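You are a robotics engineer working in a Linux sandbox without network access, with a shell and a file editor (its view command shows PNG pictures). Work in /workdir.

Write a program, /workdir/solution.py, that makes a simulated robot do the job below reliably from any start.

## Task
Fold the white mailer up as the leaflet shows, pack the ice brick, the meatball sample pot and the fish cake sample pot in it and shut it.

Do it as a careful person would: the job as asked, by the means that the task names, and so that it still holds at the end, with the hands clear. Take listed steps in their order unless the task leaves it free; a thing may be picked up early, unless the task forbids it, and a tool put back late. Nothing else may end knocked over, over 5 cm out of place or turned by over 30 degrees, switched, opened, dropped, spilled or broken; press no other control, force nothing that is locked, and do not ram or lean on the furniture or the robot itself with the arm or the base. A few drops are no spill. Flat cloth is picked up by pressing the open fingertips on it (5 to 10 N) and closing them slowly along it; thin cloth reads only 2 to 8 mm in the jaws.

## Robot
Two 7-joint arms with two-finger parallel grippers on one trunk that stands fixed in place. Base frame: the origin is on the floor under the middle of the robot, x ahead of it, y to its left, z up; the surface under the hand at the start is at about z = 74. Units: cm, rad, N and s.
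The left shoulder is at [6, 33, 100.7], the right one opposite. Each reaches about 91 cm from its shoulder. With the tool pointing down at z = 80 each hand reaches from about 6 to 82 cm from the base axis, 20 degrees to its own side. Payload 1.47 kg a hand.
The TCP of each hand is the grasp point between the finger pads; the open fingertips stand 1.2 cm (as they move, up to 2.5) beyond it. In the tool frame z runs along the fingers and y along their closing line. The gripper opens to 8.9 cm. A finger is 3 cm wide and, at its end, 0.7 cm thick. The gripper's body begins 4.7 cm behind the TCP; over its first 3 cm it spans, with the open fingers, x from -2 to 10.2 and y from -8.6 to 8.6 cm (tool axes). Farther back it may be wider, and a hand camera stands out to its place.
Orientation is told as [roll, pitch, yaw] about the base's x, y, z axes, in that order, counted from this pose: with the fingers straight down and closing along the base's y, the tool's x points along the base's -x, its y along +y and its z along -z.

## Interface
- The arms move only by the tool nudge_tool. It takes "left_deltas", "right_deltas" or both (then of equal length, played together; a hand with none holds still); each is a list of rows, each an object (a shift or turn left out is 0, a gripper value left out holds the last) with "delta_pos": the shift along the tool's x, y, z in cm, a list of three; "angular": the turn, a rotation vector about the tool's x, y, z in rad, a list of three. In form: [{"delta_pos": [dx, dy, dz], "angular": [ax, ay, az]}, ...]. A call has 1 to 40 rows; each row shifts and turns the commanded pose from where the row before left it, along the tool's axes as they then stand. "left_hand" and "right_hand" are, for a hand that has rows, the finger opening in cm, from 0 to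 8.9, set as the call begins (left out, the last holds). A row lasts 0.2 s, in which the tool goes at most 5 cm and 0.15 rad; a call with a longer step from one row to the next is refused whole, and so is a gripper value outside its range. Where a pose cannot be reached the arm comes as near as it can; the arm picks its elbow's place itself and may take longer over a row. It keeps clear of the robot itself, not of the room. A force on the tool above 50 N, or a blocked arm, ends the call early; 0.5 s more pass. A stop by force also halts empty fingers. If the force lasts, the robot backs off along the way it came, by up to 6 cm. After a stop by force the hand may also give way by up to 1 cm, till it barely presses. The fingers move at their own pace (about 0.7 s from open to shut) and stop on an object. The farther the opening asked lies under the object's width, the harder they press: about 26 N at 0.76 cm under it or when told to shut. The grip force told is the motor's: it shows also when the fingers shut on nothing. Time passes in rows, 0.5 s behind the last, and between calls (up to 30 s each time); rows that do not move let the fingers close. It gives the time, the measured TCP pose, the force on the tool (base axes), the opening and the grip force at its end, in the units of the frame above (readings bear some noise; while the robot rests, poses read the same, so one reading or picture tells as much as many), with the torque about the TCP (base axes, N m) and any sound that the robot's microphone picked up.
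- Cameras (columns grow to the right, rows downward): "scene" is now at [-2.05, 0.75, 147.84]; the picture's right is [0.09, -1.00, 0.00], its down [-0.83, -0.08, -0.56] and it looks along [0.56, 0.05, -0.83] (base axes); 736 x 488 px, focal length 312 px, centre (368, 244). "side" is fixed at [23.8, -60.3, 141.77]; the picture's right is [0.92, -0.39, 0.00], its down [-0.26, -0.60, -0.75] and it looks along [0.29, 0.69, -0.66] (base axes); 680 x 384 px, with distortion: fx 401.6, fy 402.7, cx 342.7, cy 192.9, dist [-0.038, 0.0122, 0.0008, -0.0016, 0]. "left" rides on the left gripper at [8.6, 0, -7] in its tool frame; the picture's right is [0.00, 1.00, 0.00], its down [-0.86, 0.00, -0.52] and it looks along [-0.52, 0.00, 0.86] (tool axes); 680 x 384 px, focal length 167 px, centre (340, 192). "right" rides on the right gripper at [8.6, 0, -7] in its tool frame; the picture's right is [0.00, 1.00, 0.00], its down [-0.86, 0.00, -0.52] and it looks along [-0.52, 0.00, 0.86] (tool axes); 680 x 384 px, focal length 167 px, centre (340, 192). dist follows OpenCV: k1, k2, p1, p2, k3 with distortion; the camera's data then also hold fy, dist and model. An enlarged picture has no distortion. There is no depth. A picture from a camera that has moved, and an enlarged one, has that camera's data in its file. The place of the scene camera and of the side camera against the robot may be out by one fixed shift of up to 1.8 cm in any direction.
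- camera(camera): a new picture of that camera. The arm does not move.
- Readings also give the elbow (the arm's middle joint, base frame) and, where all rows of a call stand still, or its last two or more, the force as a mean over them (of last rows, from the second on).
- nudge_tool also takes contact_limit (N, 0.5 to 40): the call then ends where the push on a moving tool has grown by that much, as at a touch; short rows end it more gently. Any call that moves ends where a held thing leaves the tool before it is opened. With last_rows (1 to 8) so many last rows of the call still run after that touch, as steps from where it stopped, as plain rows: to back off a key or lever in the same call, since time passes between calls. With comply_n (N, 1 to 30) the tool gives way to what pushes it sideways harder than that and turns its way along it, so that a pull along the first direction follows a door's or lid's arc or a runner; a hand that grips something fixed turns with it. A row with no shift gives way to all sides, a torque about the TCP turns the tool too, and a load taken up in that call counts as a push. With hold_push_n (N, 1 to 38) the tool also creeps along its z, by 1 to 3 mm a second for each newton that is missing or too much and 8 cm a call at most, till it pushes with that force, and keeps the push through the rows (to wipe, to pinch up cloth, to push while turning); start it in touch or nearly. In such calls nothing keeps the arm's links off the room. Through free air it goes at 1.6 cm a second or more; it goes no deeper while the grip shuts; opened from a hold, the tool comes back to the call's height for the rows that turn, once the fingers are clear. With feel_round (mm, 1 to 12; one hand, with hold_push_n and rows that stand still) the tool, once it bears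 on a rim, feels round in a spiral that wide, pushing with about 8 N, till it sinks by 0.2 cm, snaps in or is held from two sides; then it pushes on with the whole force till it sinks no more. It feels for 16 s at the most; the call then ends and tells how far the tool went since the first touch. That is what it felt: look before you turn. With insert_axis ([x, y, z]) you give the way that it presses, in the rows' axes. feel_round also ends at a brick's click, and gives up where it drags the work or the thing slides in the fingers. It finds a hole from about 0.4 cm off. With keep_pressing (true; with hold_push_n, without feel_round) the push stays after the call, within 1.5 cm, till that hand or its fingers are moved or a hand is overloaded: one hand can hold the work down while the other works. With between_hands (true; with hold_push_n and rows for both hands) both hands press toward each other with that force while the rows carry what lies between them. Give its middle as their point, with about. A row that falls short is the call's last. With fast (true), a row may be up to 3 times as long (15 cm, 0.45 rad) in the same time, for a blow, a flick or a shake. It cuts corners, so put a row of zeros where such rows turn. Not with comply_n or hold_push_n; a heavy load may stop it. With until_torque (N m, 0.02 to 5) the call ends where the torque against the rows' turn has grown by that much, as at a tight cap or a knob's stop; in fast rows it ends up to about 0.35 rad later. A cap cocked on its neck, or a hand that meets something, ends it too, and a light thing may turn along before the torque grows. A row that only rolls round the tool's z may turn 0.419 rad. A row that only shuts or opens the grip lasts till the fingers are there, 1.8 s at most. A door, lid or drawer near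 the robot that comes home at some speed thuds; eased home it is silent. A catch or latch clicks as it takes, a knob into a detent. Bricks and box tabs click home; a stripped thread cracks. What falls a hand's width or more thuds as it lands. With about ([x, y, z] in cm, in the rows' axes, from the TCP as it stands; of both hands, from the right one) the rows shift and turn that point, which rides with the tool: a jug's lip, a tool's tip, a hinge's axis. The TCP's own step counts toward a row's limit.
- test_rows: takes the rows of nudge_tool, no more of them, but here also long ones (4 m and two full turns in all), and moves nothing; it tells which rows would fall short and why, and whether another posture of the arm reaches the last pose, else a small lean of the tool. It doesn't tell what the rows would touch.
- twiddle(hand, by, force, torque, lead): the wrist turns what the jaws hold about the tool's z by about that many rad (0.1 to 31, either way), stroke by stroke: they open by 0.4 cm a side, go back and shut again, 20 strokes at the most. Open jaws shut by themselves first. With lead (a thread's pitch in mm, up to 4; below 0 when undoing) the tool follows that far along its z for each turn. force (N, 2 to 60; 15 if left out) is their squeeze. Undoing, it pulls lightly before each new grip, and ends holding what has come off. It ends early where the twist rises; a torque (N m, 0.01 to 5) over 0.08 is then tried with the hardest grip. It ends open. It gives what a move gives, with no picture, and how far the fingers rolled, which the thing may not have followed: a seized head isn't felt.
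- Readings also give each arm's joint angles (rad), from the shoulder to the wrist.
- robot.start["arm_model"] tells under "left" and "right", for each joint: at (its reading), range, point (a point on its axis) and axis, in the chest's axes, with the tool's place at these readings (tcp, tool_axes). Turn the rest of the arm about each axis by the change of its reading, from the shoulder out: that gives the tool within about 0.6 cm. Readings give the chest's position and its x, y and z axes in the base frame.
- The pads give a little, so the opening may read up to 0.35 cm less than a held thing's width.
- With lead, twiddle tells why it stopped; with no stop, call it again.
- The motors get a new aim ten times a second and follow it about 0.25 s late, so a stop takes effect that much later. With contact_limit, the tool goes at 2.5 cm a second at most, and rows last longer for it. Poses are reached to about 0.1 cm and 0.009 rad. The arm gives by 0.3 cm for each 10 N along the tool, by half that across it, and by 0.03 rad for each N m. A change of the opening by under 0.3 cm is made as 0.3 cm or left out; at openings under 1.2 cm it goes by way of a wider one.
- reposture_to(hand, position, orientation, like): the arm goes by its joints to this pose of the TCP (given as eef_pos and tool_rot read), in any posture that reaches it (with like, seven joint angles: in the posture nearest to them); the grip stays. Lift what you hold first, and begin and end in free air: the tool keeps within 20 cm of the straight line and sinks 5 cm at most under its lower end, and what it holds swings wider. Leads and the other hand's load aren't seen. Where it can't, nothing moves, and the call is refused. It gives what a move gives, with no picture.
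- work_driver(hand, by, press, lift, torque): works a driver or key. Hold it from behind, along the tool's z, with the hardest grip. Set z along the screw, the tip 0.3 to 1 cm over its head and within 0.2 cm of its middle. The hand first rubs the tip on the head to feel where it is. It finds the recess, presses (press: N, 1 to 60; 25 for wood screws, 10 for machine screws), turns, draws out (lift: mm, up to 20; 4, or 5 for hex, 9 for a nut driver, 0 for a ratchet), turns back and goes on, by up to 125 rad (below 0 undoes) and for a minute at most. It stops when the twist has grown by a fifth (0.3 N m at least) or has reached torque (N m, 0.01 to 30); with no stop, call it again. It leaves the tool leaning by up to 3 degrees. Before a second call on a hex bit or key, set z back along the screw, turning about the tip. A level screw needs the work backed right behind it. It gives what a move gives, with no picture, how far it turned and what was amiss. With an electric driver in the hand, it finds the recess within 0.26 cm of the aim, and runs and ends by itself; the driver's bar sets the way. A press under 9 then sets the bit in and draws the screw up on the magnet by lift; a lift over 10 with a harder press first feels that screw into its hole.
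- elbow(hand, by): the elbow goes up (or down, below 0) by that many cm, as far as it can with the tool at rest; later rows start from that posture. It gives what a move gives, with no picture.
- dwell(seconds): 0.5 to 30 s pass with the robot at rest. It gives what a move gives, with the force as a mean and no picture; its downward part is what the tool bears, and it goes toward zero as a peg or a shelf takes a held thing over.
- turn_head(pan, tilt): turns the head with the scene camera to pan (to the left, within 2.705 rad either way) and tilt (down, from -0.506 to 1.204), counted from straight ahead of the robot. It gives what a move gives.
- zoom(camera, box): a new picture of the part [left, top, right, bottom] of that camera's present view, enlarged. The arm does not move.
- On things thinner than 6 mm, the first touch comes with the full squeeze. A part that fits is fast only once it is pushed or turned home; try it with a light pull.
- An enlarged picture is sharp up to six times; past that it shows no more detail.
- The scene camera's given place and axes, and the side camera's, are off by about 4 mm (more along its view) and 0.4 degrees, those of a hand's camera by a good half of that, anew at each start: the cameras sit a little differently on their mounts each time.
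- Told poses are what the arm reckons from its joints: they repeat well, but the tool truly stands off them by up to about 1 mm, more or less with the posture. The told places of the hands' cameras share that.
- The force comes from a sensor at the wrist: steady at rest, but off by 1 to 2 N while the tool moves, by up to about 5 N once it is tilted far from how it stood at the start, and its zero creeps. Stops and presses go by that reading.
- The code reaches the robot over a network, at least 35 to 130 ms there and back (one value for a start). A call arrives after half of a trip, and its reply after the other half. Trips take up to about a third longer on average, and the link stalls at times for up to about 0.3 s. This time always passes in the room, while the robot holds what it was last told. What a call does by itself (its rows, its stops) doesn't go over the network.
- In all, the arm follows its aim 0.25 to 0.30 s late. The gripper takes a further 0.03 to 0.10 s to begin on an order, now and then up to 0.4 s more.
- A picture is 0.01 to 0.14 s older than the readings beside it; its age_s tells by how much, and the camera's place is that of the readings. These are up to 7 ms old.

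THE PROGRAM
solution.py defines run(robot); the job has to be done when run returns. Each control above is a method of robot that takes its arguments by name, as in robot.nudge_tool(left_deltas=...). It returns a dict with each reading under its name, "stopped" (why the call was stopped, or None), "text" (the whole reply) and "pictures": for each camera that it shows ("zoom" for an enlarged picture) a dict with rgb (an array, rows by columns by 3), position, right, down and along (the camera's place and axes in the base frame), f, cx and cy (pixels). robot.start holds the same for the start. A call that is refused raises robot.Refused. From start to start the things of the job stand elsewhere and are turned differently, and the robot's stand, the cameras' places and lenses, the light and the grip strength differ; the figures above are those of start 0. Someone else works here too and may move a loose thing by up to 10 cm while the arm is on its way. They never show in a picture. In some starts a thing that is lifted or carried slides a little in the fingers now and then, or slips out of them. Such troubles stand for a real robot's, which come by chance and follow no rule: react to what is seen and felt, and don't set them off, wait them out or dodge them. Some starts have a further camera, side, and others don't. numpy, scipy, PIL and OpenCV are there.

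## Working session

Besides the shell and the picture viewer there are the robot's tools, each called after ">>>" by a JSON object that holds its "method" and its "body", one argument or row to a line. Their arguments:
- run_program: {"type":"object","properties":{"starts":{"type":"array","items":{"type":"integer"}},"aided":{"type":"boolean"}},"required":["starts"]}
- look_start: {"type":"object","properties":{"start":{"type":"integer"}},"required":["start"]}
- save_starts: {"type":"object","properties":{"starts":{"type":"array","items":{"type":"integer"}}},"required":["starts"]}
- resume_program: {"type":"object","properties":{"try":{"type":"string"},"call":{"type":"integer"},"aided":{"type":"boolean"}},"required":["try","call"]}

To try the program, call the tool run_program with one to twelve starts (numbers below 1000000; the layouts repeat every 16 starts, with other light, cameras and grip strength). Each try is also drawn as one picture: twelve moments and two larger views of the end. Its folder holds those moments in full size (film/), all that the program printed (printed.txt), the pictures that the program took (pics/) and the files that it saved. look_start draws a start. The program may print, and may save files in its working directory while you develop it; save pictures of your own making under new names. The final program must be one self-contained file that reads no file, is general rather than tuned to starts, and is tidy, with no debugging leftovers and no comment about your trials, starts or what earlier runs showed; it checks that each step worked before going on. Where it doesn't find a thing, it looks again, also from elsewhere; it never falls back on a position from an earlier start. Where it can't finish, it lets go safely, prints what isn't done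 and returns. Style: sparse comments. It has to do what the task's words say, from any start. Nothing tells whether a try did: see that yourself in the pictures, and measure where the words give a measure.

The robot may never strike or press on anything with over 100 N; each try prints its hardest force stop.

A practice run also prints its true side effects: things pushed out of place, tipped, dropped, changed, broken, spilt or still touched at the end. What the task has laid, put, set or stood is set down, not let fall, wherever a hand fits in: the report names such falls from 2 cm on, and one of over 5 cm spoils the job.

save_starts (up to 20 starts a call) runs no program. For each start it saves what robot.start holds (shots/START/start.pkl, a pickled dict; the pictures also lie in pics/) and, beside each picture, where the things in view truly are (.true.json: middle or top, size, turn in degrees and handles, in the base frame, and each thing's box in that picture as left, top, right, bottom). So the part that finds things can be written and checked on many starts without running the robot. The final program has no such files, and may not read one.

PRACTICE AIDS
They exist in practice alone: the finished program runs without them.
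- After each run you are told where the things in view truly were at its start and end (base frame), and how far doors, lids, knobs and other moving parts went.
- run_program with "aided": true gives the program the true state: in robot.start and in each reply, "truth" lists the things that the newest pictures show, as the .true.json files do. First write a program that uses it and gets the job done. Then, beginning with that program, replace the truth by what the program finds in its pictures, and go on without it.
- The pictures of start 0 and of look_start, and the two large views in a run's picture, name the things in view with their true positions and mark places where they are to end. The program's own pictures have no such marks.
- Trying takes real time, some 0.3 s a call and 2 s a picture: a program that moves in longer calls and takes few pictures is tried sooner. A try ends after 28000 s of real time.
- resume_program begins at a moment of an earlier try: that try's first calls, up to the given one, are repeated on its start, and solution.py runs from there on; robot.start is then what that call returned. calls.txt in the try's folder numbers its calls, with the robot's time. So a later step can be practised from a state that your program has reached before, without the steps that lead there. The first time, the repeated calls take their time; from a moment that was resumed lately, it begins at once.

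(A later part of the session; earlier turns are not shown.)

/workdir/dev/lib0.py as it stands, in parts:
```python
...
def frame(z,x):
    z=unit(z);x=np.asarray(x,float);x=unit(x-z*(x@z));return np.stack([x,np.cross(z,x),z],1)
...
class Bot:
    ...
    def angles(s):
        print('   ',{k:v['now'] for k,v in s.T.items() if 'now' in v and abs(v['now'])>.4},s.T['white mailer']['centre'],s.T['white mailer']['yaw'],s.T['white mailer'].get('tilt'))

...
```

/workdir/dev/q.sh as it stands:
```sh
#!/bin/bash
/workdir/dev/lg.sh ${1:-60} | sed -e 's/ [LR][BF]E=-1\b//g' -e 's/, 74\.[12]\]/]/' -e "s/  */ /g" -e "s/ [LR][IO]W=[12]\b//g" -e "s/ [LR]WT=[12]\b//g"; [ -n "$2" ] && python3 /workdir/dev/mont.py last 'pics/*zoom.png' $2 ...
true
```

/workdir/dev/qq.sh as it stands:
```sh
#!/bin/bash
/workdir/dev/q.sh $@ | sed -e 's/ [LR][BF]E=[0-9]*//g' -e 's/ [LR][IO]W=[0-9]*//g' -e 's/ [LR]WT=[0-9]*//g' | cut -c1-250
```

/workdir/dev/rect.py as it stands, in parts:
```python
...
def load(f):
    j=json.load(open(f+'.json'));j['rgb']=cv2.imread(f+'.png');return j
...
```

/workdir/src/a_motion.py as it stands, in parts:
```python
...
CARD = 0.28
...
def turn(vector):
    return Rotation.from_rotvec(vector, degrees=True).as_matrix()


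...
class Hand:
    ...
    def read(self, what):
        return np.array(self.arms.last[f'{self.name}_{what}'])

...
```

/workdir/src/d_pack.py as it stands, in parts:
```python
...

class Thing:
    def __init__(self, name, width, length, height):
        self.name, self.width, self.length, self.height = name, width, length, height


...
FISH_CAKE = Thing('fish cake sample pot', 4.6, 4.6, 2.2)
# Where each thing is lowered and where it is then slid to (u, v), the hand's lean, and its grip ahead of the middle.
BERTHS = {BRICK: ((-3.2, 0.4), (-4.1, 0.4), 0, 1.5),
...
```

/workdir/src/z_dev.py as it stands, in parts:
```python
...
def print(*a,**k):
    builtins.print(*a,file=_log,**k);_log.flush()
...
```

>>> {"method": "resume_program", "body": {
  "try": "051_start12",
  "call": 303,
  "aided": true
}}

```text
start 12: the program ran to its end; ended at 687 s after 27 calls; force stops 0; side effects: sample box left side is still touched; sample box left roll is still touched; picture: runs/052_start12/film.png
truly, at the start (base frame, cm): white mailer middle [44.2, 3.7, 74.1], turned -1.0 degrees; ice brick middle [48.2, -25.8, 75.0], turned -89.0 degrees; white mailer inside top [44.2, 4.1, 74.3], turned -1.0 degrees; meatball sample pot middle [48.3, 36.9, 75.1], turned -32.0 degrees; fish cake sample pot middle [33.8, 36.5, 75.1], turned 129.0 degrees; white mailer front wall middle [44.1, -4.1, 74.1], turned to 0.0 degrees (shut 90.0, open 0.0); white mailer right front ear middle [55.3, -4.1, 74.1], turned to -0.0 degrees (shut 90.0, open 0.0); white mailer left front ear middle [32.8, -3.8, 74.1], turned to -0.0 degrees (shut 90.0, open 0.0); white mailer right outer wall middle [56.2, 3.5, 74.1], turned to -0.0 degrees (shut 90.0, open 0.0);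 white mailer tuck flap middle [44.4, 26.4, 74.1], turned to -0.0 degrees (shut 90.0, open 0.0); white mailer right wall top middle [59.1, 3.5, 74.1], turned to -0.0 degrees (shut 90.0, open 0.0); white mailer left outer wall middle [32.2, 3.8, 74.1], turned to -0.0 degrees (shut 90.0, open 0.0); white mailer right lid wing middle [54.5, 19.1, 74.1], turned to 0.0 degrees (shut 90.0, open 0.0); white mailer back wall middle [44.2, 11.5, 74.1], turned to -0.0 degrees (shut 90.0, open 0.0); white mailer right inner wall middle [62.0, 3.5, 74.1], turned to -0.0 degrees (shut 90.0, open 0.0); white mailer left wall top middle [29.2, 3.9, 74.1], turned to -0.0 degrees (shut 90.0, open 0.0)
truly, at the end (base frame, cm): white mailer middle [44.3, -0.1, 74.1], turned 88.0 degrees; ice brick middle [43.8, -4.3, 75.3], turned -91.0 degrees; white mailer inside top [43.9, -0.1, 74.3], turned 88.0 degrees; meatball sample pot middle [41.8, 1.8, 75.4], turned -32.0 degrees; fish cake sample pot middle [45.8, 4.1, 75.4], turned 128.0 degrees; white mailer left wall top middle [44.0, -9.1, 79.5], turned to 88.2 degrees (shut 90.0, open 0.0); white mailer left outer wall middle [44.0, -9.5, 76.8], turned to 89.5 degrees (shut 90.0, open 0.0); white mailer left lid wing middle [44.0, -8.2, 77.3], turned to 92.8 degrees (shut 90.0, open 0.0); white mailer left inner wall middle [44.0, -8.7, 76.9], turned to 91.1 degrees (shut 90.0, open 0.0); white mailer left back ear middle [41.2, -9.0, 76.6], turned to 89.4 degrees (shut 90.0, open 0.0); white mailer lid middle [44.2, -0.1, 79.3], turned to 91.0 degrees (shut 90.0, open 0.0); white mailer tuck flap middle [49.2, -0.2, 76.8], turned to 88.5 degrees (shut 90.0, open 0.0); white mailer front wall middle [49.5, -0.2, 76.8], turned to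 89.2 degrees (shut 90.0, open 0.0); white mailer back wall middle [39.2, 0.0, 76.8], turned to 91.2 degrees (shut 90.0, open 0.0); white mailer right lid wing middle [44.4, 8.0, 77.3], turned to 93.6 degrees (shut 90.0, open 0.0); white mailer right wall top middle [44.5, 8.9, 79.5], turned to 87.6 degrees (shut 90.0, open 0.0)
truly, parts that move: white mailer front wall turns from 90 (shut) to 0 (open) degrees: 0 at the start, 0 to 90.3 on the way, 89.2 at the end; white mailer right front ear turns from 90 (shut) to 0 (open) degrees: -0 at the start, -0 to 89.4 on the way, 89.4 at the end; white mailer left front ear turns from 90 (shut) to 0 (open) degrees: -0 at the start, -0 to -0 on the way, -0 at the end; white mailer right outer wall turns from 90 (shut) to 0 (open) degrees: -0 at the start, -0 to 89.5 on the way, 89.5 at the end; white mailer tuck flap turns from 90 (shut) to 0 (open) degrees: -0 at the start, -0 to 113 on the way, 88.5 at the end; white mailer right wall top turns from 90 (shut) to 0 (open) degrees: -0 at the start, -0 to 87.6 on the way, 87.6 at the end; white mailer left outer wall turns from 90 (shut) to 0 (open) degrees: -0 at the start, -0 to 89.5 on the way, 89.5 at the end; white mailer right lid wing turns from 90 (shut) to 0 (open) degrees: 0 at the start, 0 to 94 on the way, 93.6 at the end
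```

```bash
cd /workdir && dev/qq.sh 60 1 1
```

```text
306 lid 15 L [-2.5 0.1 0.5] R [-1.5 -0.8 15.9] [44.0, -0.2] 90.0 0 BW=91 FW=90 LLW=93 lid=10 RLW=94 TF=76
307 lid 25 L [-4. 1.7 2.2] R [-1.6 -0.6 15.6] [44.1, -0.2] 90.0 0 BW=92 FW=90 LLW=93 lid=18 RLW=94 TF=76
308 lid 35 L [-3.2 1.4 3.3] R [-1.2 -0.6 14.8] [44.1, -0.2] 90.0 0 BW=92 FW=90 LLW=93 lid=28 RLW=94 TF=76
309 lid 45 L [-2.2 1.3 4. ] R [-1. -0.7 15.1] [44.1, -0.2] 90.0 0 BW=92 FW=90 LLW=93 lid=39 RLW=94 TF=76
310 tuck 60 5.5 -24 L [-0.5 0.5 2.8] R [-0.8 -0.3 15.3] [44.3, -0.1] 89.0 0 BW=91 FW=90 LLW=93 lid=39 RLW=94 TF=76
311 tuck 80 5.0 -18 L [0.7 1.1 3.2] R [-0.8 -0.1 15.2] [44.3, -0.1] 89.0 0 BW=91 FW=90 LLW=93 lid=42 RLW=94 TF=92
312 tuck 95 4.6 -14 L [1.6 1. 4.2] R [-1. -0.5 15.7] [44.2, -0.1] 89.0 0 BW=91 FW=90 LLW=93 lid=42 RLW=94 TF=102
313 tuck 107 4.1 -11 L [1.9 1.6 4.1] R [-1.3 -0.3 15.3] [44.2, -0.1] 89.0 0 BW=91 FW=90 LLW=93 lid=43 RLW=94 TF=111
314 lid 54 L [1.1 1.6 3.6] R [-1.1 -0.5 15.5] [44.2, -0.1] 89.0 0 BW=91 FW=90 LLW=93 lid=50 RLW=94 TF=112
315 lid 63 L [1.7 1.3 4.5] R [-1.1 -0.4 15.2] [44.2, -0.1] 89.0 0 BW=91 FW=90 LLW=93 lid=58 RLW=94 TF=113
316 lid 70 L [1.5 0.2 4.3] R [-1.2 -0.3 15.4] [44.2, -0.1] 89.0 0 BW=91 FW=90 LLW=93 lid=65 RLW=94 TF=113
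317 lid 77 L [2.1 1.2 4.4] R [-1.2 -0.2 15.4] [44.2, -0.1] 89.0 0 BW=91 FW=90 LLW=93 lid=73 RLW=94 TF=112
319 opened L [-3.9 0.8 3.2] R [-0.8 -0.4 15.2] [44.2, -0.1] 89.0 0 BW=91 FW=89 LLW=93 lid=72 RLW=94 TF=102
320 lid 82 L [-1.5 0.3 2.5] R [-1.2 -0.4 15.2] [44.3, -0.1] 88.0 0 BW=91 FW=89 LLW=93 lid=78 RLW=94 TF=99
321 lid 87 L [-1.7 0.2 3.4] R [-0.8 -0.4 15.3] [44.3, -0.1] 88.0 0 BW=91 FW=89 LLW=93 lid=85 RLW=94 TF=94
322 lid 90 L [-2.3 0.6 4. ] R [-1. -0.6 15.1] [44.3, -0.1] 88.0 0 BW=91 FW=89 LLW=93 lid=86 RLW=94 TF=93
323 lid 92 L [-2.9 1. 4.1] R [-1. -0.5 15.3] [44.3, -0.1] 88.0 0 BW=91 FW=89 LLW=93 lid=89 RLW=94 TF=90
324 lid 94 L [-2.5 1.1 5.2] R [-0.8 -0.5 15.2] [44.3, -0.1] 88.0 0 FW=89 LLW=93 lid=91 RLW=94 TF=88
325 lid 96 L [-3.5 2. 8.4] R [-0.9 -0.3 15.1] [44.3, -0.1] 88.0 0 FW=89 LLW=93 lid=91 RLW=94 TF=88
326 released L [-1. 0.6 0.8] R [-0.7 -0.4 15.2] [44.3, -0.1] 88.0 0 BW=91 FW=89 LLW=93 lid=91 RLW=94 TF=88
327 later L [-0.7 0.4 0.8] R [-1.3 -0.6 15.4] [44.3, -0.1] 88.0 0 BW=91 FW=89 LLW=93 lid=91 RLW=94 TF=88
/workdir/runs/052_start12 2 (736, 976)
```

View /tmp/a.png

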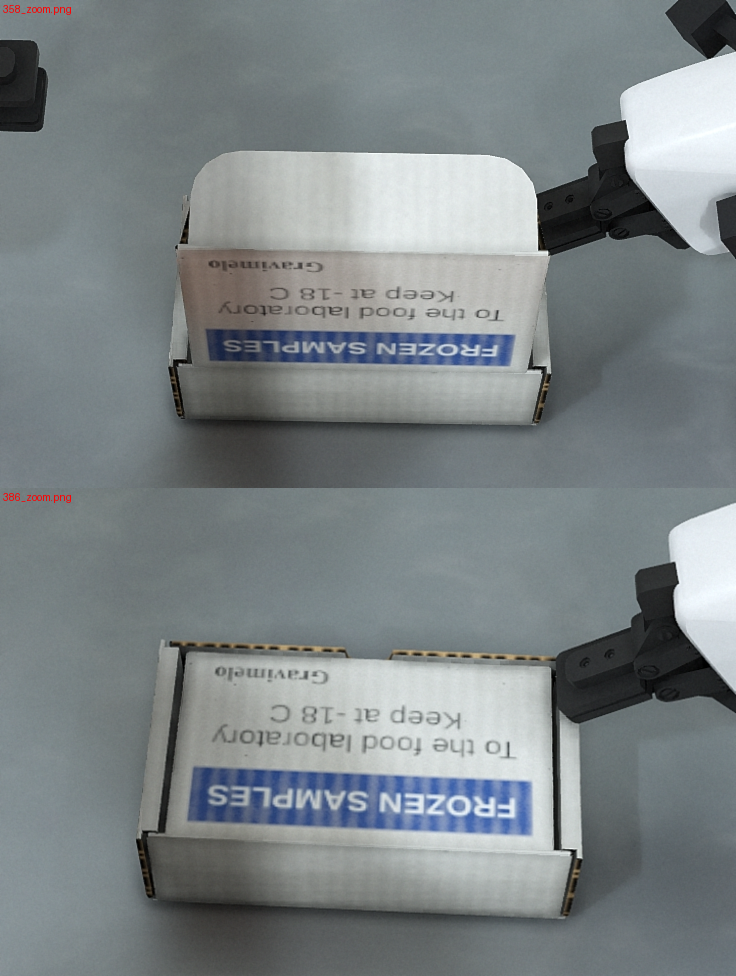

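```bash
cd /workdir && cat dev/rect.py dev/lay.py; ls shots/0 shots/0/pics; python3 - <<'E'
import pickle,json,numpy as np
np.set_printoptions(precision=2,suppress=True,linewidth=200)
for i in range(16):
    s=pickle.load(open(f'shots/{i}/start.pkl','rb'))
    if i==0: print(s.keys(), s['pictures']['scene'].keys())
    print(i,s['chest position'],np.array(s['chest axes'])[0],s['head pan, tilt'],list(s['pictures']),[round(p['f']) for p in s['pictures'].values()],np.array(s['pictures']['scene']['position']),s['left_eef_pos'],s['right_eef_pos'])
E
```

```text
import json,glob,numpy as np,cv2
def load(f):
    j=json.load(open(f+'.json'));j['rgb']=cv2.imread(f+'.png');return j
def proj(p,P):
    d=P-np.array(p['position']);z=d@np.array(p['along'])
    return np.stack([p['cx']+p['f']*(d@np.array(p['right']))/z,p['cy']+p['f']*(d@np.array(p['down']))/z],-1)
S=32
u,v=np.meshgrid(np.arange(-23*S,23*S)/S,-np.arange(-27*S,13*S)/S)
P=np.stack([41.3+v,1.4-u,74.3+0*u],-1)
out=None
for k in (6,7,8,9):
    p=load(f'runs/002_start14/pics/00{k}_zoom');q=proj(p,P).astype(np.float32)
    im=cv2.remap(p['rgb'],q[...,0]-.5,q[...,1]-.5,cv2.INTER_CUBIC)
    ok=(q[...,0]>2)&(q[...,0]<733)&(q[...,1]>2)&(q[...,1]<485)
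    if out is None: out=im
    else: out[ok]=im[ok]
cv2.imwrite('/tmp/rect_raw.png',out)
for x in range(-22,23,2):
    cv2.line(out,((x+23)*S,0),((x+23)*S,40*S),(0,0,255) if x==0 else (255,150,0),1);cv2.putText(out,str(x),((x+23)*S+2,12),0,.45,(0,255,255))
for y in range(-12,27,2):
    cv2.line(out,(0,(27-y)*S),(46*S,(27-y)*S),(0,0,255) if y==0 else (255,150,0),1);cv2.putText(out,str(y),(2,(27-y)*S-2),0,.45,(0,255,255))
cv2.imwrite('/tmp/a.png',out)
import json,glob,pickle,numpy as np
for s in range(16):
    th={}
    for f in glob.glob(f'shots/{s}/pics/*.true.json'):
        for t in json.load(open(f))['things']: th[t['name']]=t
    st=pickle.load(open(f'shots/{s}/start.pkl','rb'))
    m=th['white mailer']
    print(s,m['centre'][:2],m['yaw'],*[th[k]['centre'][:2] if k in th else None for k in('ice brick','meatball sample pot','fish cake sample pot')],'side' in st['pictures'],np.round(st['left_eef_pos']),np.round(st['right_eef_pos']),np.round(st['pictures']['scene']['f']))
print(st.keys());print(st['arm_model']['right'])
shots/0:
pics
start.pkl

shots/0/pics:
000_left.json
000_left.png
000_left.true.json
000_right.json
000_right.png
000_right.true.json
000_scene.json
000_scene.png
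000_scene.true.json
000_side.json
000_side.png
000_side.true.json
dict_keys(['stopped', 'text', 't', 'left_eef_pos', 'left_tool_rot', 'left_contact_force', 'left_wrist_torque', 'left_width', 'left_grasp_force', 'left_joint angles', 'left_elbow', 'right_eef_pos', 'right_tool_rot', 'right_contact_force', 'right_wrist_torque', 'right_width', 'right_grasp_force', 'right_joint angles', 'right_elbow', 'chest position', 'chest axes', 'head pan, tilt', 'pictures', 'arm_model']) dict_keys(['position', 'right', 'down', 'along', 'f', 'cx', 'cy', 'age_s', 'rgb'])
0 [0.0, -0.01, 100.71] [1. 0. 0.] [0.091, 0.977] ['scene', 'right', 'left', 'side'] [312, 167, 167, 402] [ -2.05   0.75 147.84] [40.17, 35.28, 105.84] [46.17, -2.83, 104.12]
1 [-0.02, 0.0, 100.68] [1. 0. 0.] [-0.072, 0.674] ['scene', 'right', 'left', 'side'] [373, 167, 167, 388] [ -0.13  -0.73 150.64] [40.55, 22.3, 106.25] [44.22, -13.66, 101.64]
2 [0.0, 0.0, 100.68] [1. 0. 0.] [-0.028, 0.963] ['scene', 'right', 'left', 'side'] [380, 167, 167, 386] [ -1.92  -0.23 147.96] [43.61, 30.77, 100.24] [44.1, -13.98, 103.95]
3 [0.01, 0.01, 100.69] [1. 0. 0.] [-0.34, 0.909] ['scene', 'right', 'left', 'side'] [348, 167, 167, 496] [ -2.02  -2.9  148.41] [41.57, 20.45, 105.31] [43.94, -14.65, 100.91]
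4 [-0.01, 0.0, 100.71] [1. 0. 0.] [0.035, 0.853] ['scene', 'right', 'left', 'side'] [331, 167, 167, 383] [ -1.14   0.31 148.92] [43.19, 16.63, 101.03] [43.47, -16.02, 104.19]
5 [-0.01, -0.0, 100.69] [1. 0. 0.] [0.234, 0.941] ['scene', 'right', 'left', 'side'] [285, 167, 167, 496] [ -1.97   1.96 148.15] [43.32, 35.35, 105.92] [46.22, -2.24, 103.55]
6 [0.01, -0.0, 100.71] [1. 0. 0.] [0.0, 0.932] ['scene', 'right', 'left', 'side'] [339, 167, 167, 496] [ -1.69  -0.01 148.21] [49.85, 31.7, 103.12] [43.56, -15.37, 100.98]
7 [0.0, 0.01, 100.69] [1. 0. 0.] [-0.07, 0.998] ['scene', 'right', 'left', 'side'] [341, 167, 167, 496] [ -2.21  -0.56 147.67] [41.79, 19.98, 103.03] [43.62, -15.5, 105.54]
8 [-0.01, -0.0, 100.7] [1. 0. 0.] [0.014, 0.955] ['scene', 'right', 'left', 'side'] [369, 167, 167, 466] [ -1.84   0.11 148.03] [38.47, 25.68, 106.56] [45.46, -8.77, 101.17]
9 [-0.02, -0.01, 100.71] [1. 0. 0.] [-0.257, 0.963] ['scene', 'right', 'left', 'side'] [310, 167, 167, 496] [ -2.18  -2.11 147.97] [43.6, 15.6, 106.92] [46.0, -28.35, 100.92]
10 [0.02, -0.02, 100.7] [1. 0. 0.] [0.086, 1.052] ['scene', 'right', 'left', 'side'] [346, 167, 167, 496] [ -2.65   0.65 147.24] [41.29, 20.92, 104.86] [45.45, -8.8, 103.5]
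11 [0.02, -0.0, 100.7] [1. 0. 0.] [0.044, 1.002] ['scene', 'right', 'left', 'side'] [370, 167, 167, 423] [ -2.22   0.35 147.64] [36.16, 28.91, 108.25] [56.07, -1.64, 97.66]
12 [-0.01, -0.01, 100.69] [1. 0. 0.] [0.021, 1.028] ['scene', 'right', 'left', 'side'] [303, 167, 167, 496] [ -2.42   0.16 147.43] [54.73, 34.47, 102.52] [45.54, -7.99, 99.92]
13 [-0.0, 0.0, 100.69] [1. 0. 0.] [-0.148, 0.944] ['scene', 'right', 'left', 'side'] [277, 167, 167, 385] [ -1.86  -1.25 148.11] [44.19, 13.71, 99.8] [41.29, -20.93, 105.42]
14 [0.0, -0.0, 100.7] [1. 0. 0.] [0.042, 1.019] ['scene', 'right', 'left', 'side'] [327, 167, 167, 450] [ -2.37   0.33 147.5 ] [39.13, 24.72, 105.7] [42.89, -17.39, 100.6]
15 [-0.01, -0.0, 100.68] [1. 0. 0.] [-0.063, 0.984] ['scene', 'right', 'left', 'side'] [288, 167, 167, 489] [ -2.09  -0.51 147.78] [45.21, 28.54, 103.8] [44.63, -12.26, 105.5]
```

```bash
cd /workdir && python3 dev/lay.py 2>/dev/null | head -16 | cut -c1-90; cat > dev/top.py <<'E'
import json,numpy as np,cv2,sys
def load(f):
    j=json.load(open(f+'.json'));j['rgb']=cv2.imread(f+'.png');return j
def proj(p,P):
    d=P-np.array(p['position']);z=d@np.array(p['along'])
    return np.stack([p['cx']+p['f']*(d@np.array(p['right']))/z,p['cy']+p['f']*(d@np.array(p['down']))/z],-1)
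S=2.8
X,Y=np.meshgrid(np.arange(105,10,-1/S),np.arange(70,-70,-1/S),indexing='ij')
P=np.stack([X,Y,74+0*X],-1)
ims=[]
for s in range(16):
    p=load(f'shots/{s}/pics/000_scene');q=proj(p,P).astype(np.float32)
    im=cv2.remap(p['rgb'],q[...,0]-.5,q[...,1]-.5,cv2.INTER_LINEAR)
    for x in range(20,101,20): cv2.line(im,(0,int((105-x)*S)),(12,int((105-x)*S)),(0,0,255));cv2.putText(im,str(x),(12,int((105-x)*S)+4),0,.35,(0,0,255))
    for y in (-50,0,50): cv2.line(im,(int((70-y)*S),im.shape[0]),(int((70-y)*S),im.shape[0]-15),(0,0,255))
    cv2.putText(im,str(s),(350,15),0,.6,(0,0,255),2)
    ims.append(im)
cv2.imwrite('/tmp/a.png',np.vstack([np.hstack(ims[i:i+4]) for i in range(0,16,4)]))
E
python3 dev/top.py
```

```text
0 [52.0, 7.2] 99.0 [47.2, -28.3] [39.6, 48.1] [42.9, 34.1] True [ 40.  35. 106.] [ 46.  -3
1 [64.6, 7.7] 136.0 [64.8, -22.5] [61.4, 36.9] [57.6, 28.7] True [ 41.  22. 106.] [ 44. -1
2 [58.2, 0.5] -33.0 [46.6, -21.0] [57.6, 32.4] [39.6, 27.7] True [ 44.  31. 100.] [ 44. -1
3 [38.8, -4.6] -67.0 [39.5, -27.9] [60.1, 22.6] [47.7, 18.6] True [ 42.  20. 105.] [ 44. -
4 [61.9, -8.2] 18.0 [64.0, -40.8] [71.8, 21.1] [54.9, 36.0] True [ 43.  17. 101.] [ 43. -1
5 [43.1, 8.5] -108.0 [53.6, -20.0] [46.5, 38.8] [62.6, 31.2] True [ 43.  35. 106.] [ 46.  
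6 [51.9, 0.0] 31.0 [56.1, -29.4] [57.2, 32.9] [60.9, 25.2] True [ 50.  32. 103.] [ 44. -15
7 [55.6, 3.2] -132.0 [56.5, -18.6] [38.1, 22.9] [46.5, 21.5] True [ 42.  20. 103.] [ 44. -
8 [51.5, 2.0] 57.0 [62.5, -19.9] [67.2, 25.5] [41.1, 28.1] True [ 38.  26. 107.] [ 45.  -9
9 [45.7, -10.3] 106.0 [35.5, -33.3] [50.5, 14.8] [35.1, 17.3] True [ 44.  16. 107.] [ 46. 
10 [40.2, -2.8] -133.0 [35.4, -23.4] [44.2, 28.1] [36.1, 31.9] True [ 41.  21. 105.] [ 45.
11 [47.3, 11.0] 169.0 [43.9, -25.9] [41.8, 29.3] [37.8, 40.1] True [ 36.  29. 108.] [56. -
12 [44.2, 3.7] -1.0 [48.2, -25.8] [48.3, 36.9] [33.8, 36.5] True [ 55.  34. 103.] [ 46.  -
13 [57.7, -10.3] -21.0 [58.3, -39.4] [46.0, 18.8] [55.9, 20.4] True [ 44.  14. 100.] [ 41.
14 [41.3, 1.4] -90.0 [39.3, -34.6] [49.0, 31.0] [29.4, 22.3] True [ 39.  25. 106.] [ 43. -
15 [60.1, 4.2] 62.0 [55.9, -28.0] [60.4, 32.4] [39.5, 31.6] True [ 45.  29. 104.] [ 45. -1
```

View /tmp/a.png

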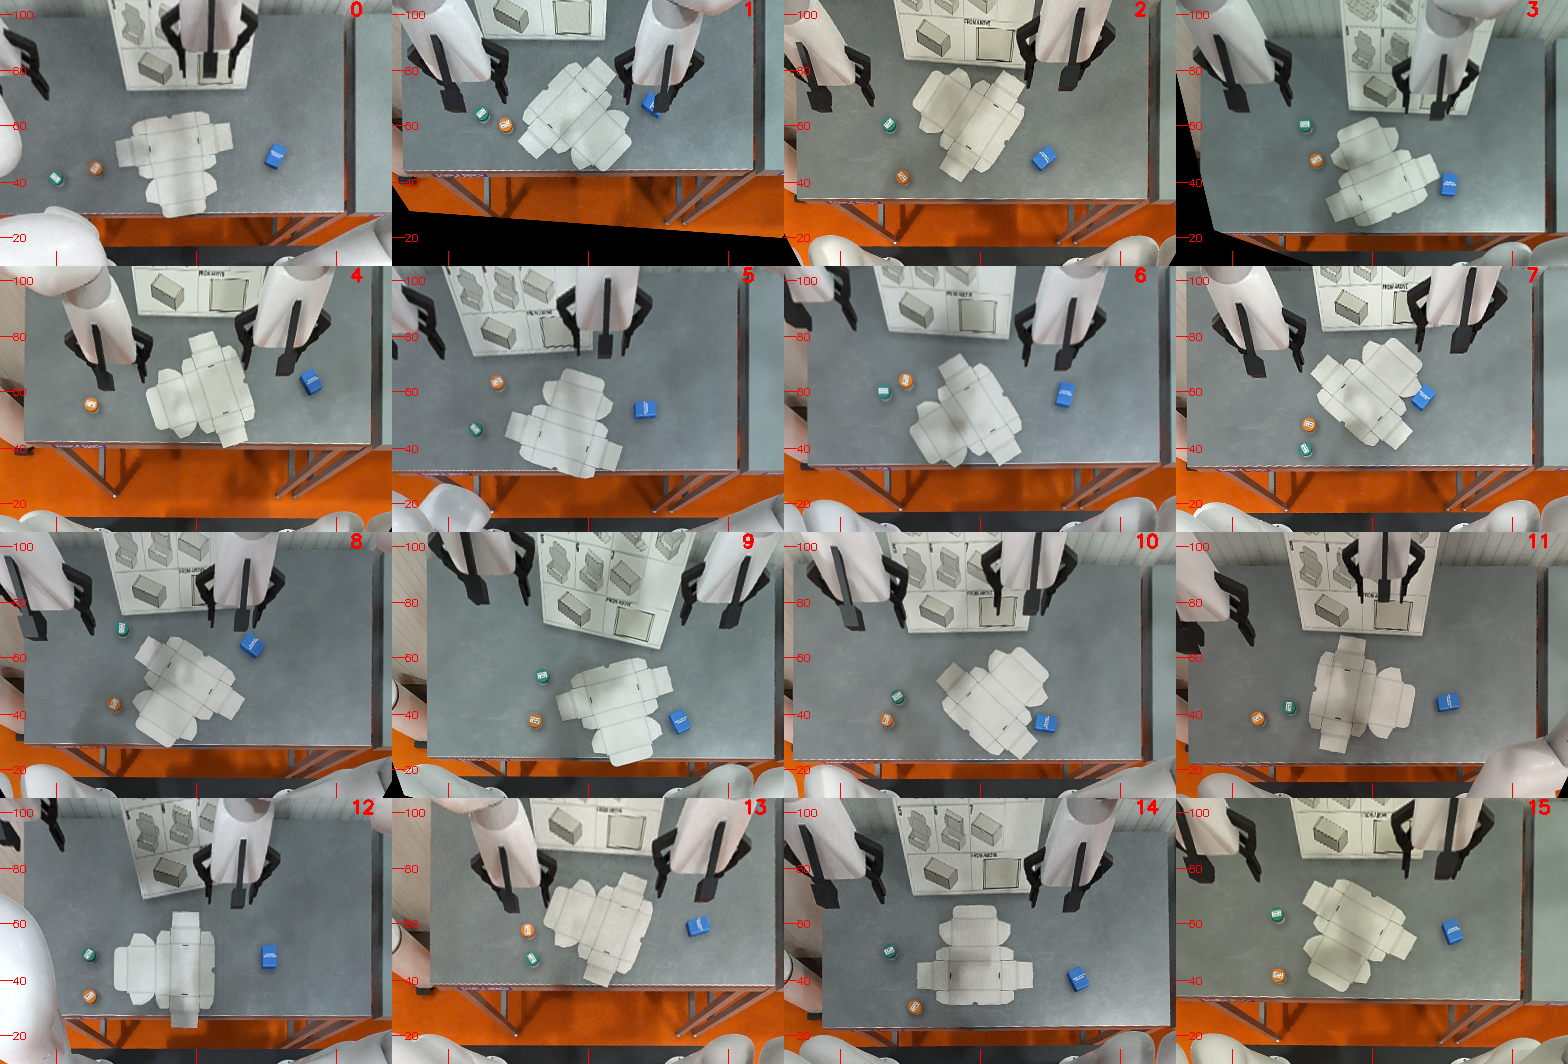

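```bash
cd /workdir && python3 dev/rect.py && cat runs/002_start14/pics/006_zoom.json runs/050*/pics/373_left.json runs/050*/pics/374_zoom.json
```

```text
{"position": [-2.37, 0.33, 147.5], "right": [0.0411, -0.9992, 0.0], "down": [-0.8515, -0.035, -0.5233], "along": [0.5228, 0.0215, -0.8522], "f": 1180.5, "cx": 360.8, "cy": 321.7, "age_s": 0.023}{"position": [49.39, 12.07, 91.09], "right": [0.9268, 0.0316, -0.3743], "down": [0.2274, -0.8403, 0.4921], "along": [-0.2989, -0.5411, -0.786], "f": 167.1, "cx": 340.0, "cy": 192.0, "age_s": 0.04}{"position": [49.38, 12.07, 91.08], "right": [0.9267, 0.0316, -0.3744], "down": [0.2274, -0.8403, 0.4921], "along": [-0.2989, -0.5411, -0.786], "f": 378.8, "cx": 385.3, "cy": 179.5, "age_s": 0.034}
```

View /tmp/rect_raw.png

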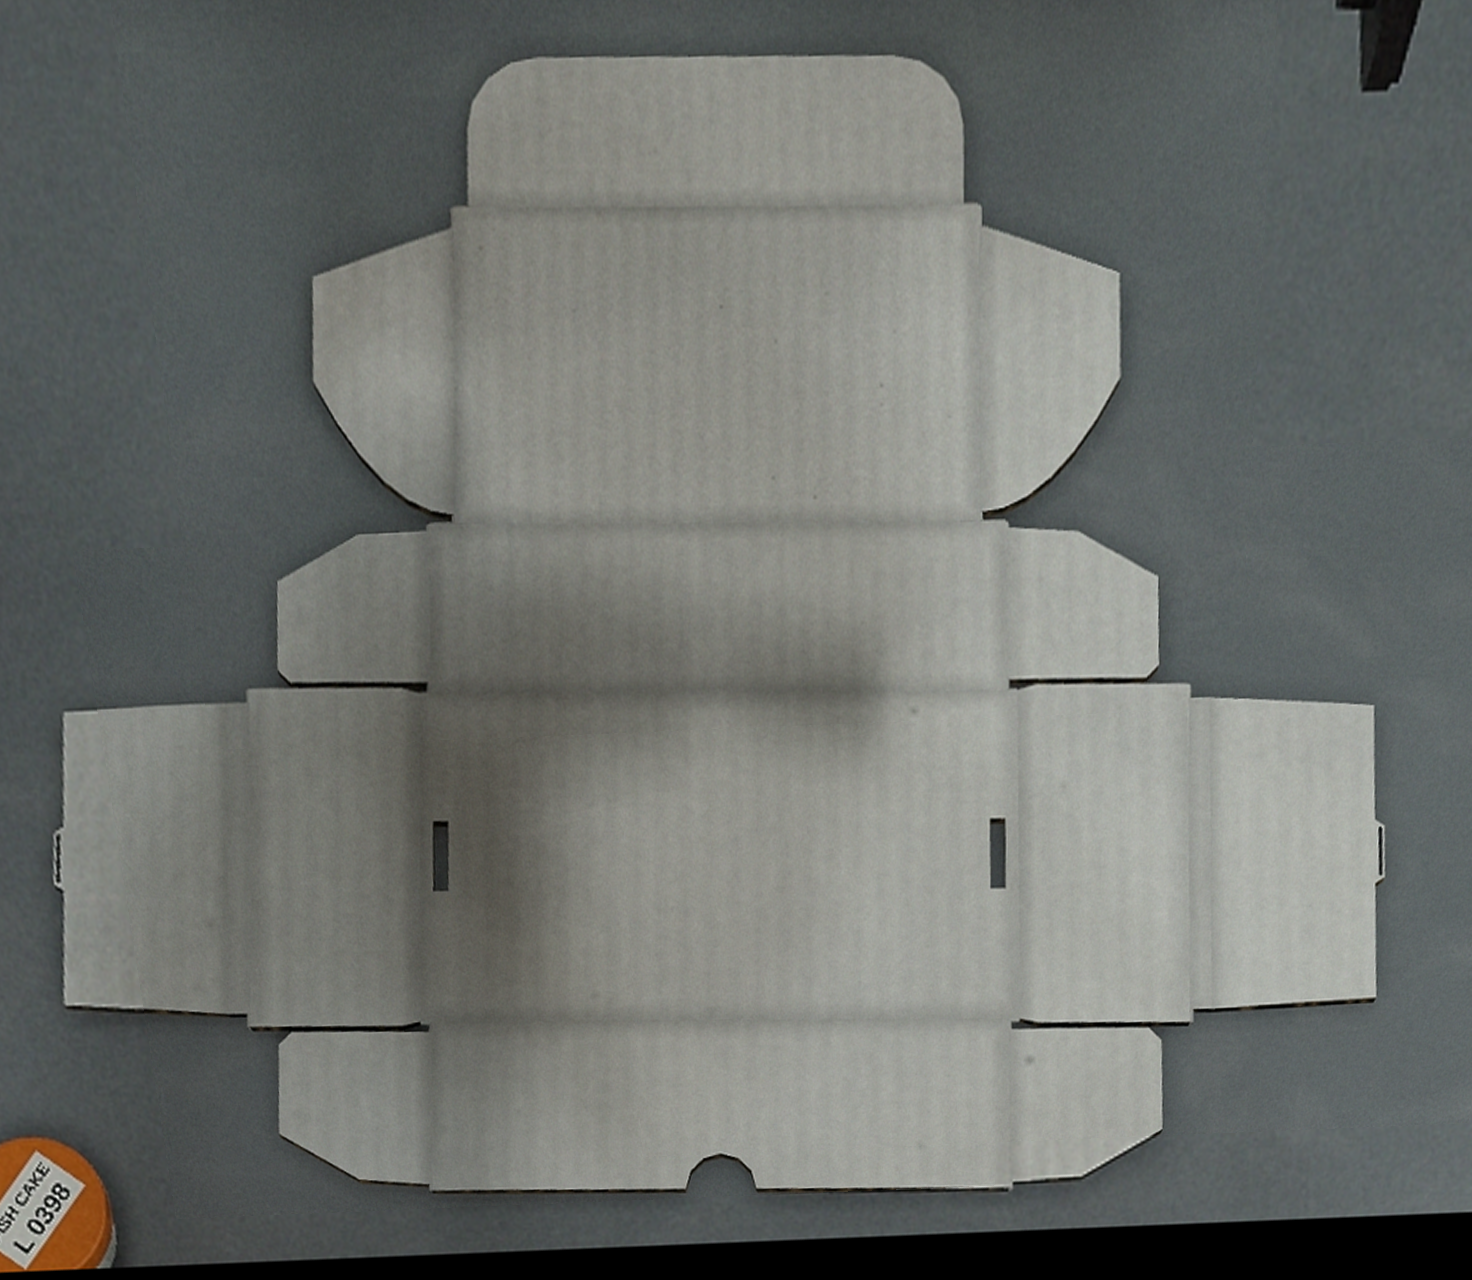

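```bash
cd /workdir && cat > src/b_model.py <<'E'


def mirrored(half):
    return half + [(-u, v) for u, v in reversed(half)]


def blank_panels():
    """Each panel of the flat blank: its parent, the way it points, its crease's distance and its outline."""
    panels = {
        'floor': (None, (0, 0), 0, mirrored([(9.33, -5.15), (9.33, 5.15)])),
        'front': ('floor', (0, -1), 5.15, mirrored([(1.1, -10.44), (9.1, -10.44), (9.1, -5.15)])),
        'back': ('floor', (0, 1), 5.15, mirrored([(9.1, 5.15), (9.1, 10.45)])),
        'lid': ('back', (0, 1), 10.45, mirrored([(8.3, 10.45), (8.3, 20.41)])),
        'tuck': ('lid', (0, 1), 20.41, mirrored([(7.75, 20.41), (7.75, 22.7), (7.57, 23.6), (7.08, 24.35), (6.33, 24.85), (5.45, 25.02)]))}
    ear = [(9, 5.45), (13.4, 5.45), (13.8, 5.85), (13.8, 8.68), (11.3, 10.1), (9, 10.22)]
    sided = {
        'front ear': ('front', 9, [(u, -v) for u, v in ear]),
        'back ear': ('back', 9, ear),
        'wing': ('lid', 8.17, [(8.17, 10.65), (9.2, 10.95), (10.4, 11.8), (11.5, 13.1), (12.6, 14.9), (12.6, 18.15), (8.17, 19.65)]),
        'outer': ('floor', 9.33, [(9.33, -5.27), (14.64, -5.27), (14.64, 5.27), (9.33, 5.27)]),
        'top': ('outer', 14.64, [(14.64, -4.87), (15.32, -4.85), (15.32, 4.85), (14.64, 4.87)]),
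        'inner': ('top', 15.32, [(15.32, -4.85), (20.47, -4.58), (20.47, 4.58), (15.32, 4.85)])}
    for s in (1, -1):
        for name, (parent, crease, outline) in sided.items():
            panels[name, s] = (parent if parent in panels else (parent, s), (s, 0), crease, [(s * u, v) for u, v in outline])
    return panels


PANELS = blank_panels()


class Mailer:
    """Where the mailer stands and how far each of its creases is folded."""

    def __init__(self, frame, angles=None):
        self.frame = frame
        self.angles = dict(angles or dict.fromkeys(PANELS, 0.))

    def placements(self):
        """For each panel, the turn and shift that take its flat (u, v, 0) to its mid-plane in the base frame."""
        placed = {None: (self.frame.axes, self.frame(0, 0, CARD / 2))}
        for name, (parent, way, crease, _) in PANELS.items():
            rot, shift = placed[parent]
            fold = turn(np.array([way[1], -way[0], 0.]) * self.angles[name])
            pivot = np.array([*way, 0.]) * crease
            placed[name] = rot @ fold, shift + rot @ (pivot - fold @ pivot)
        del placed[None]
        return placed

    def corners(self):
        return np.vstack([np.array(PANELS[name][3]) @ rot[:, :2].T + shift for name, (rot, shift) in self.placements().items()])


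class Thing:
    def __init__(self, name, hues, width, length, height):
        self.name, self.hues, self.width, self.length, self.height = name, hues, width, length, height


BRICK = Thing('ice brick', (195, 235), 5.2, 7.5, 2.0)
MEATBALL = Thing('meatball sample pot', (140, 190), 4.6, 4.6, 2.2)
FISH_CAKE = Thing('fish cake sample pot', (8, 45), 4.6, 4.6, 2.2)
THINGS = (BRICK, MEATBALL, FISH_CAKE)
E
python3 - <<'E'
p='/workdir/src/d_pack.py';s=open(p).read()
a=s.index('class Thing:');b=s.index('# Where each thing')
s=s[:a]+s[b:]
open(p,'w').write(s)
E
cat dev/ik.py | head -40
```

```text
import pickle,numpy as np,sys
from scipy.spatial.transform import Rotation as Ro
exec(open('/workdir/src/a_motion.py').read())
np.set_printoptions(precision=2,suppress=True,linewidth=200)
st=pickle.load(open('/workdir/shots/3/start.pkl','rb'))
def fk(name,q):
    m=st['arm_model'][name];R=np.eye(3);t=np.zeros(3);P=[];W=[]
    for a,p,w,qq in zip(m['at'],m['point'],m['axis'],q):
        p=R@np.array(p)+t;w=R@np.array(w);P.append(p);W.append(w)
        r=Ro.from_rotvec(w*(qq-a)).as_matrix();R=r@R;t=r@(t-p)+p
    x=R@np.array(m['tcp'])+t;ax=R@np.array(m['tool_axes']).T
    J=np.array([np.r_[np.cross(w,x-p),w*20] for p,w in zip(P,W)]).T
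    o=np.array([0,0,100.7])
    return x+o,ax,J,np.array(P)+o
def track(name,q,poses):
    lim=np.array(st['arm_model'][name]['range'])
    for p in poses:
        for it in range(6):
            x,ax,J,P=fk(name,q)
            e=np.r_[tcp(p)-x,Ro.from_matrix(axes(p)@ax.T).as_rotvec()*20]
            q=q+J.T@np.linalg.solve(J@J.T+.1*np.eye(6),e)
    return q,np.linalg.norm(e),P
class Dummy:
    table=74
def solve(side,pose):
    name='left' if side>0 else 'right'
    h=Hand(Dummy,name,side);home=np.array([38,38*side,102,150*side,0,0.])
    q,_,_=track(name,np.array([-0.15,-0.35,0,2.1,0,1.4,-0.6]),[home]*3)
    return track(name,q,[home+(pose-home)*k/40 for k in range(41)])
if __name__=='__main__':
    for side in (1,-1):
      h=Hand(Dummy,'',side)
      for xc in (42,58):
        for cam in (-1,1):
            for y,lean in ((0,(0,0,0)),(12,(0,50,0)),(6,(0,50,0)),(9,(20*cam,0,0)),(0,(35*cam,0,0))):
                q,e,P=solve(side,h.pose(np.array([xc,y*side,76.]),(cam,0,0),np.array(lean)*[1,side,1]))
                print(side,xc,'cam',cam,y,lean,q,round(e,2),'elbow',P[3])
```

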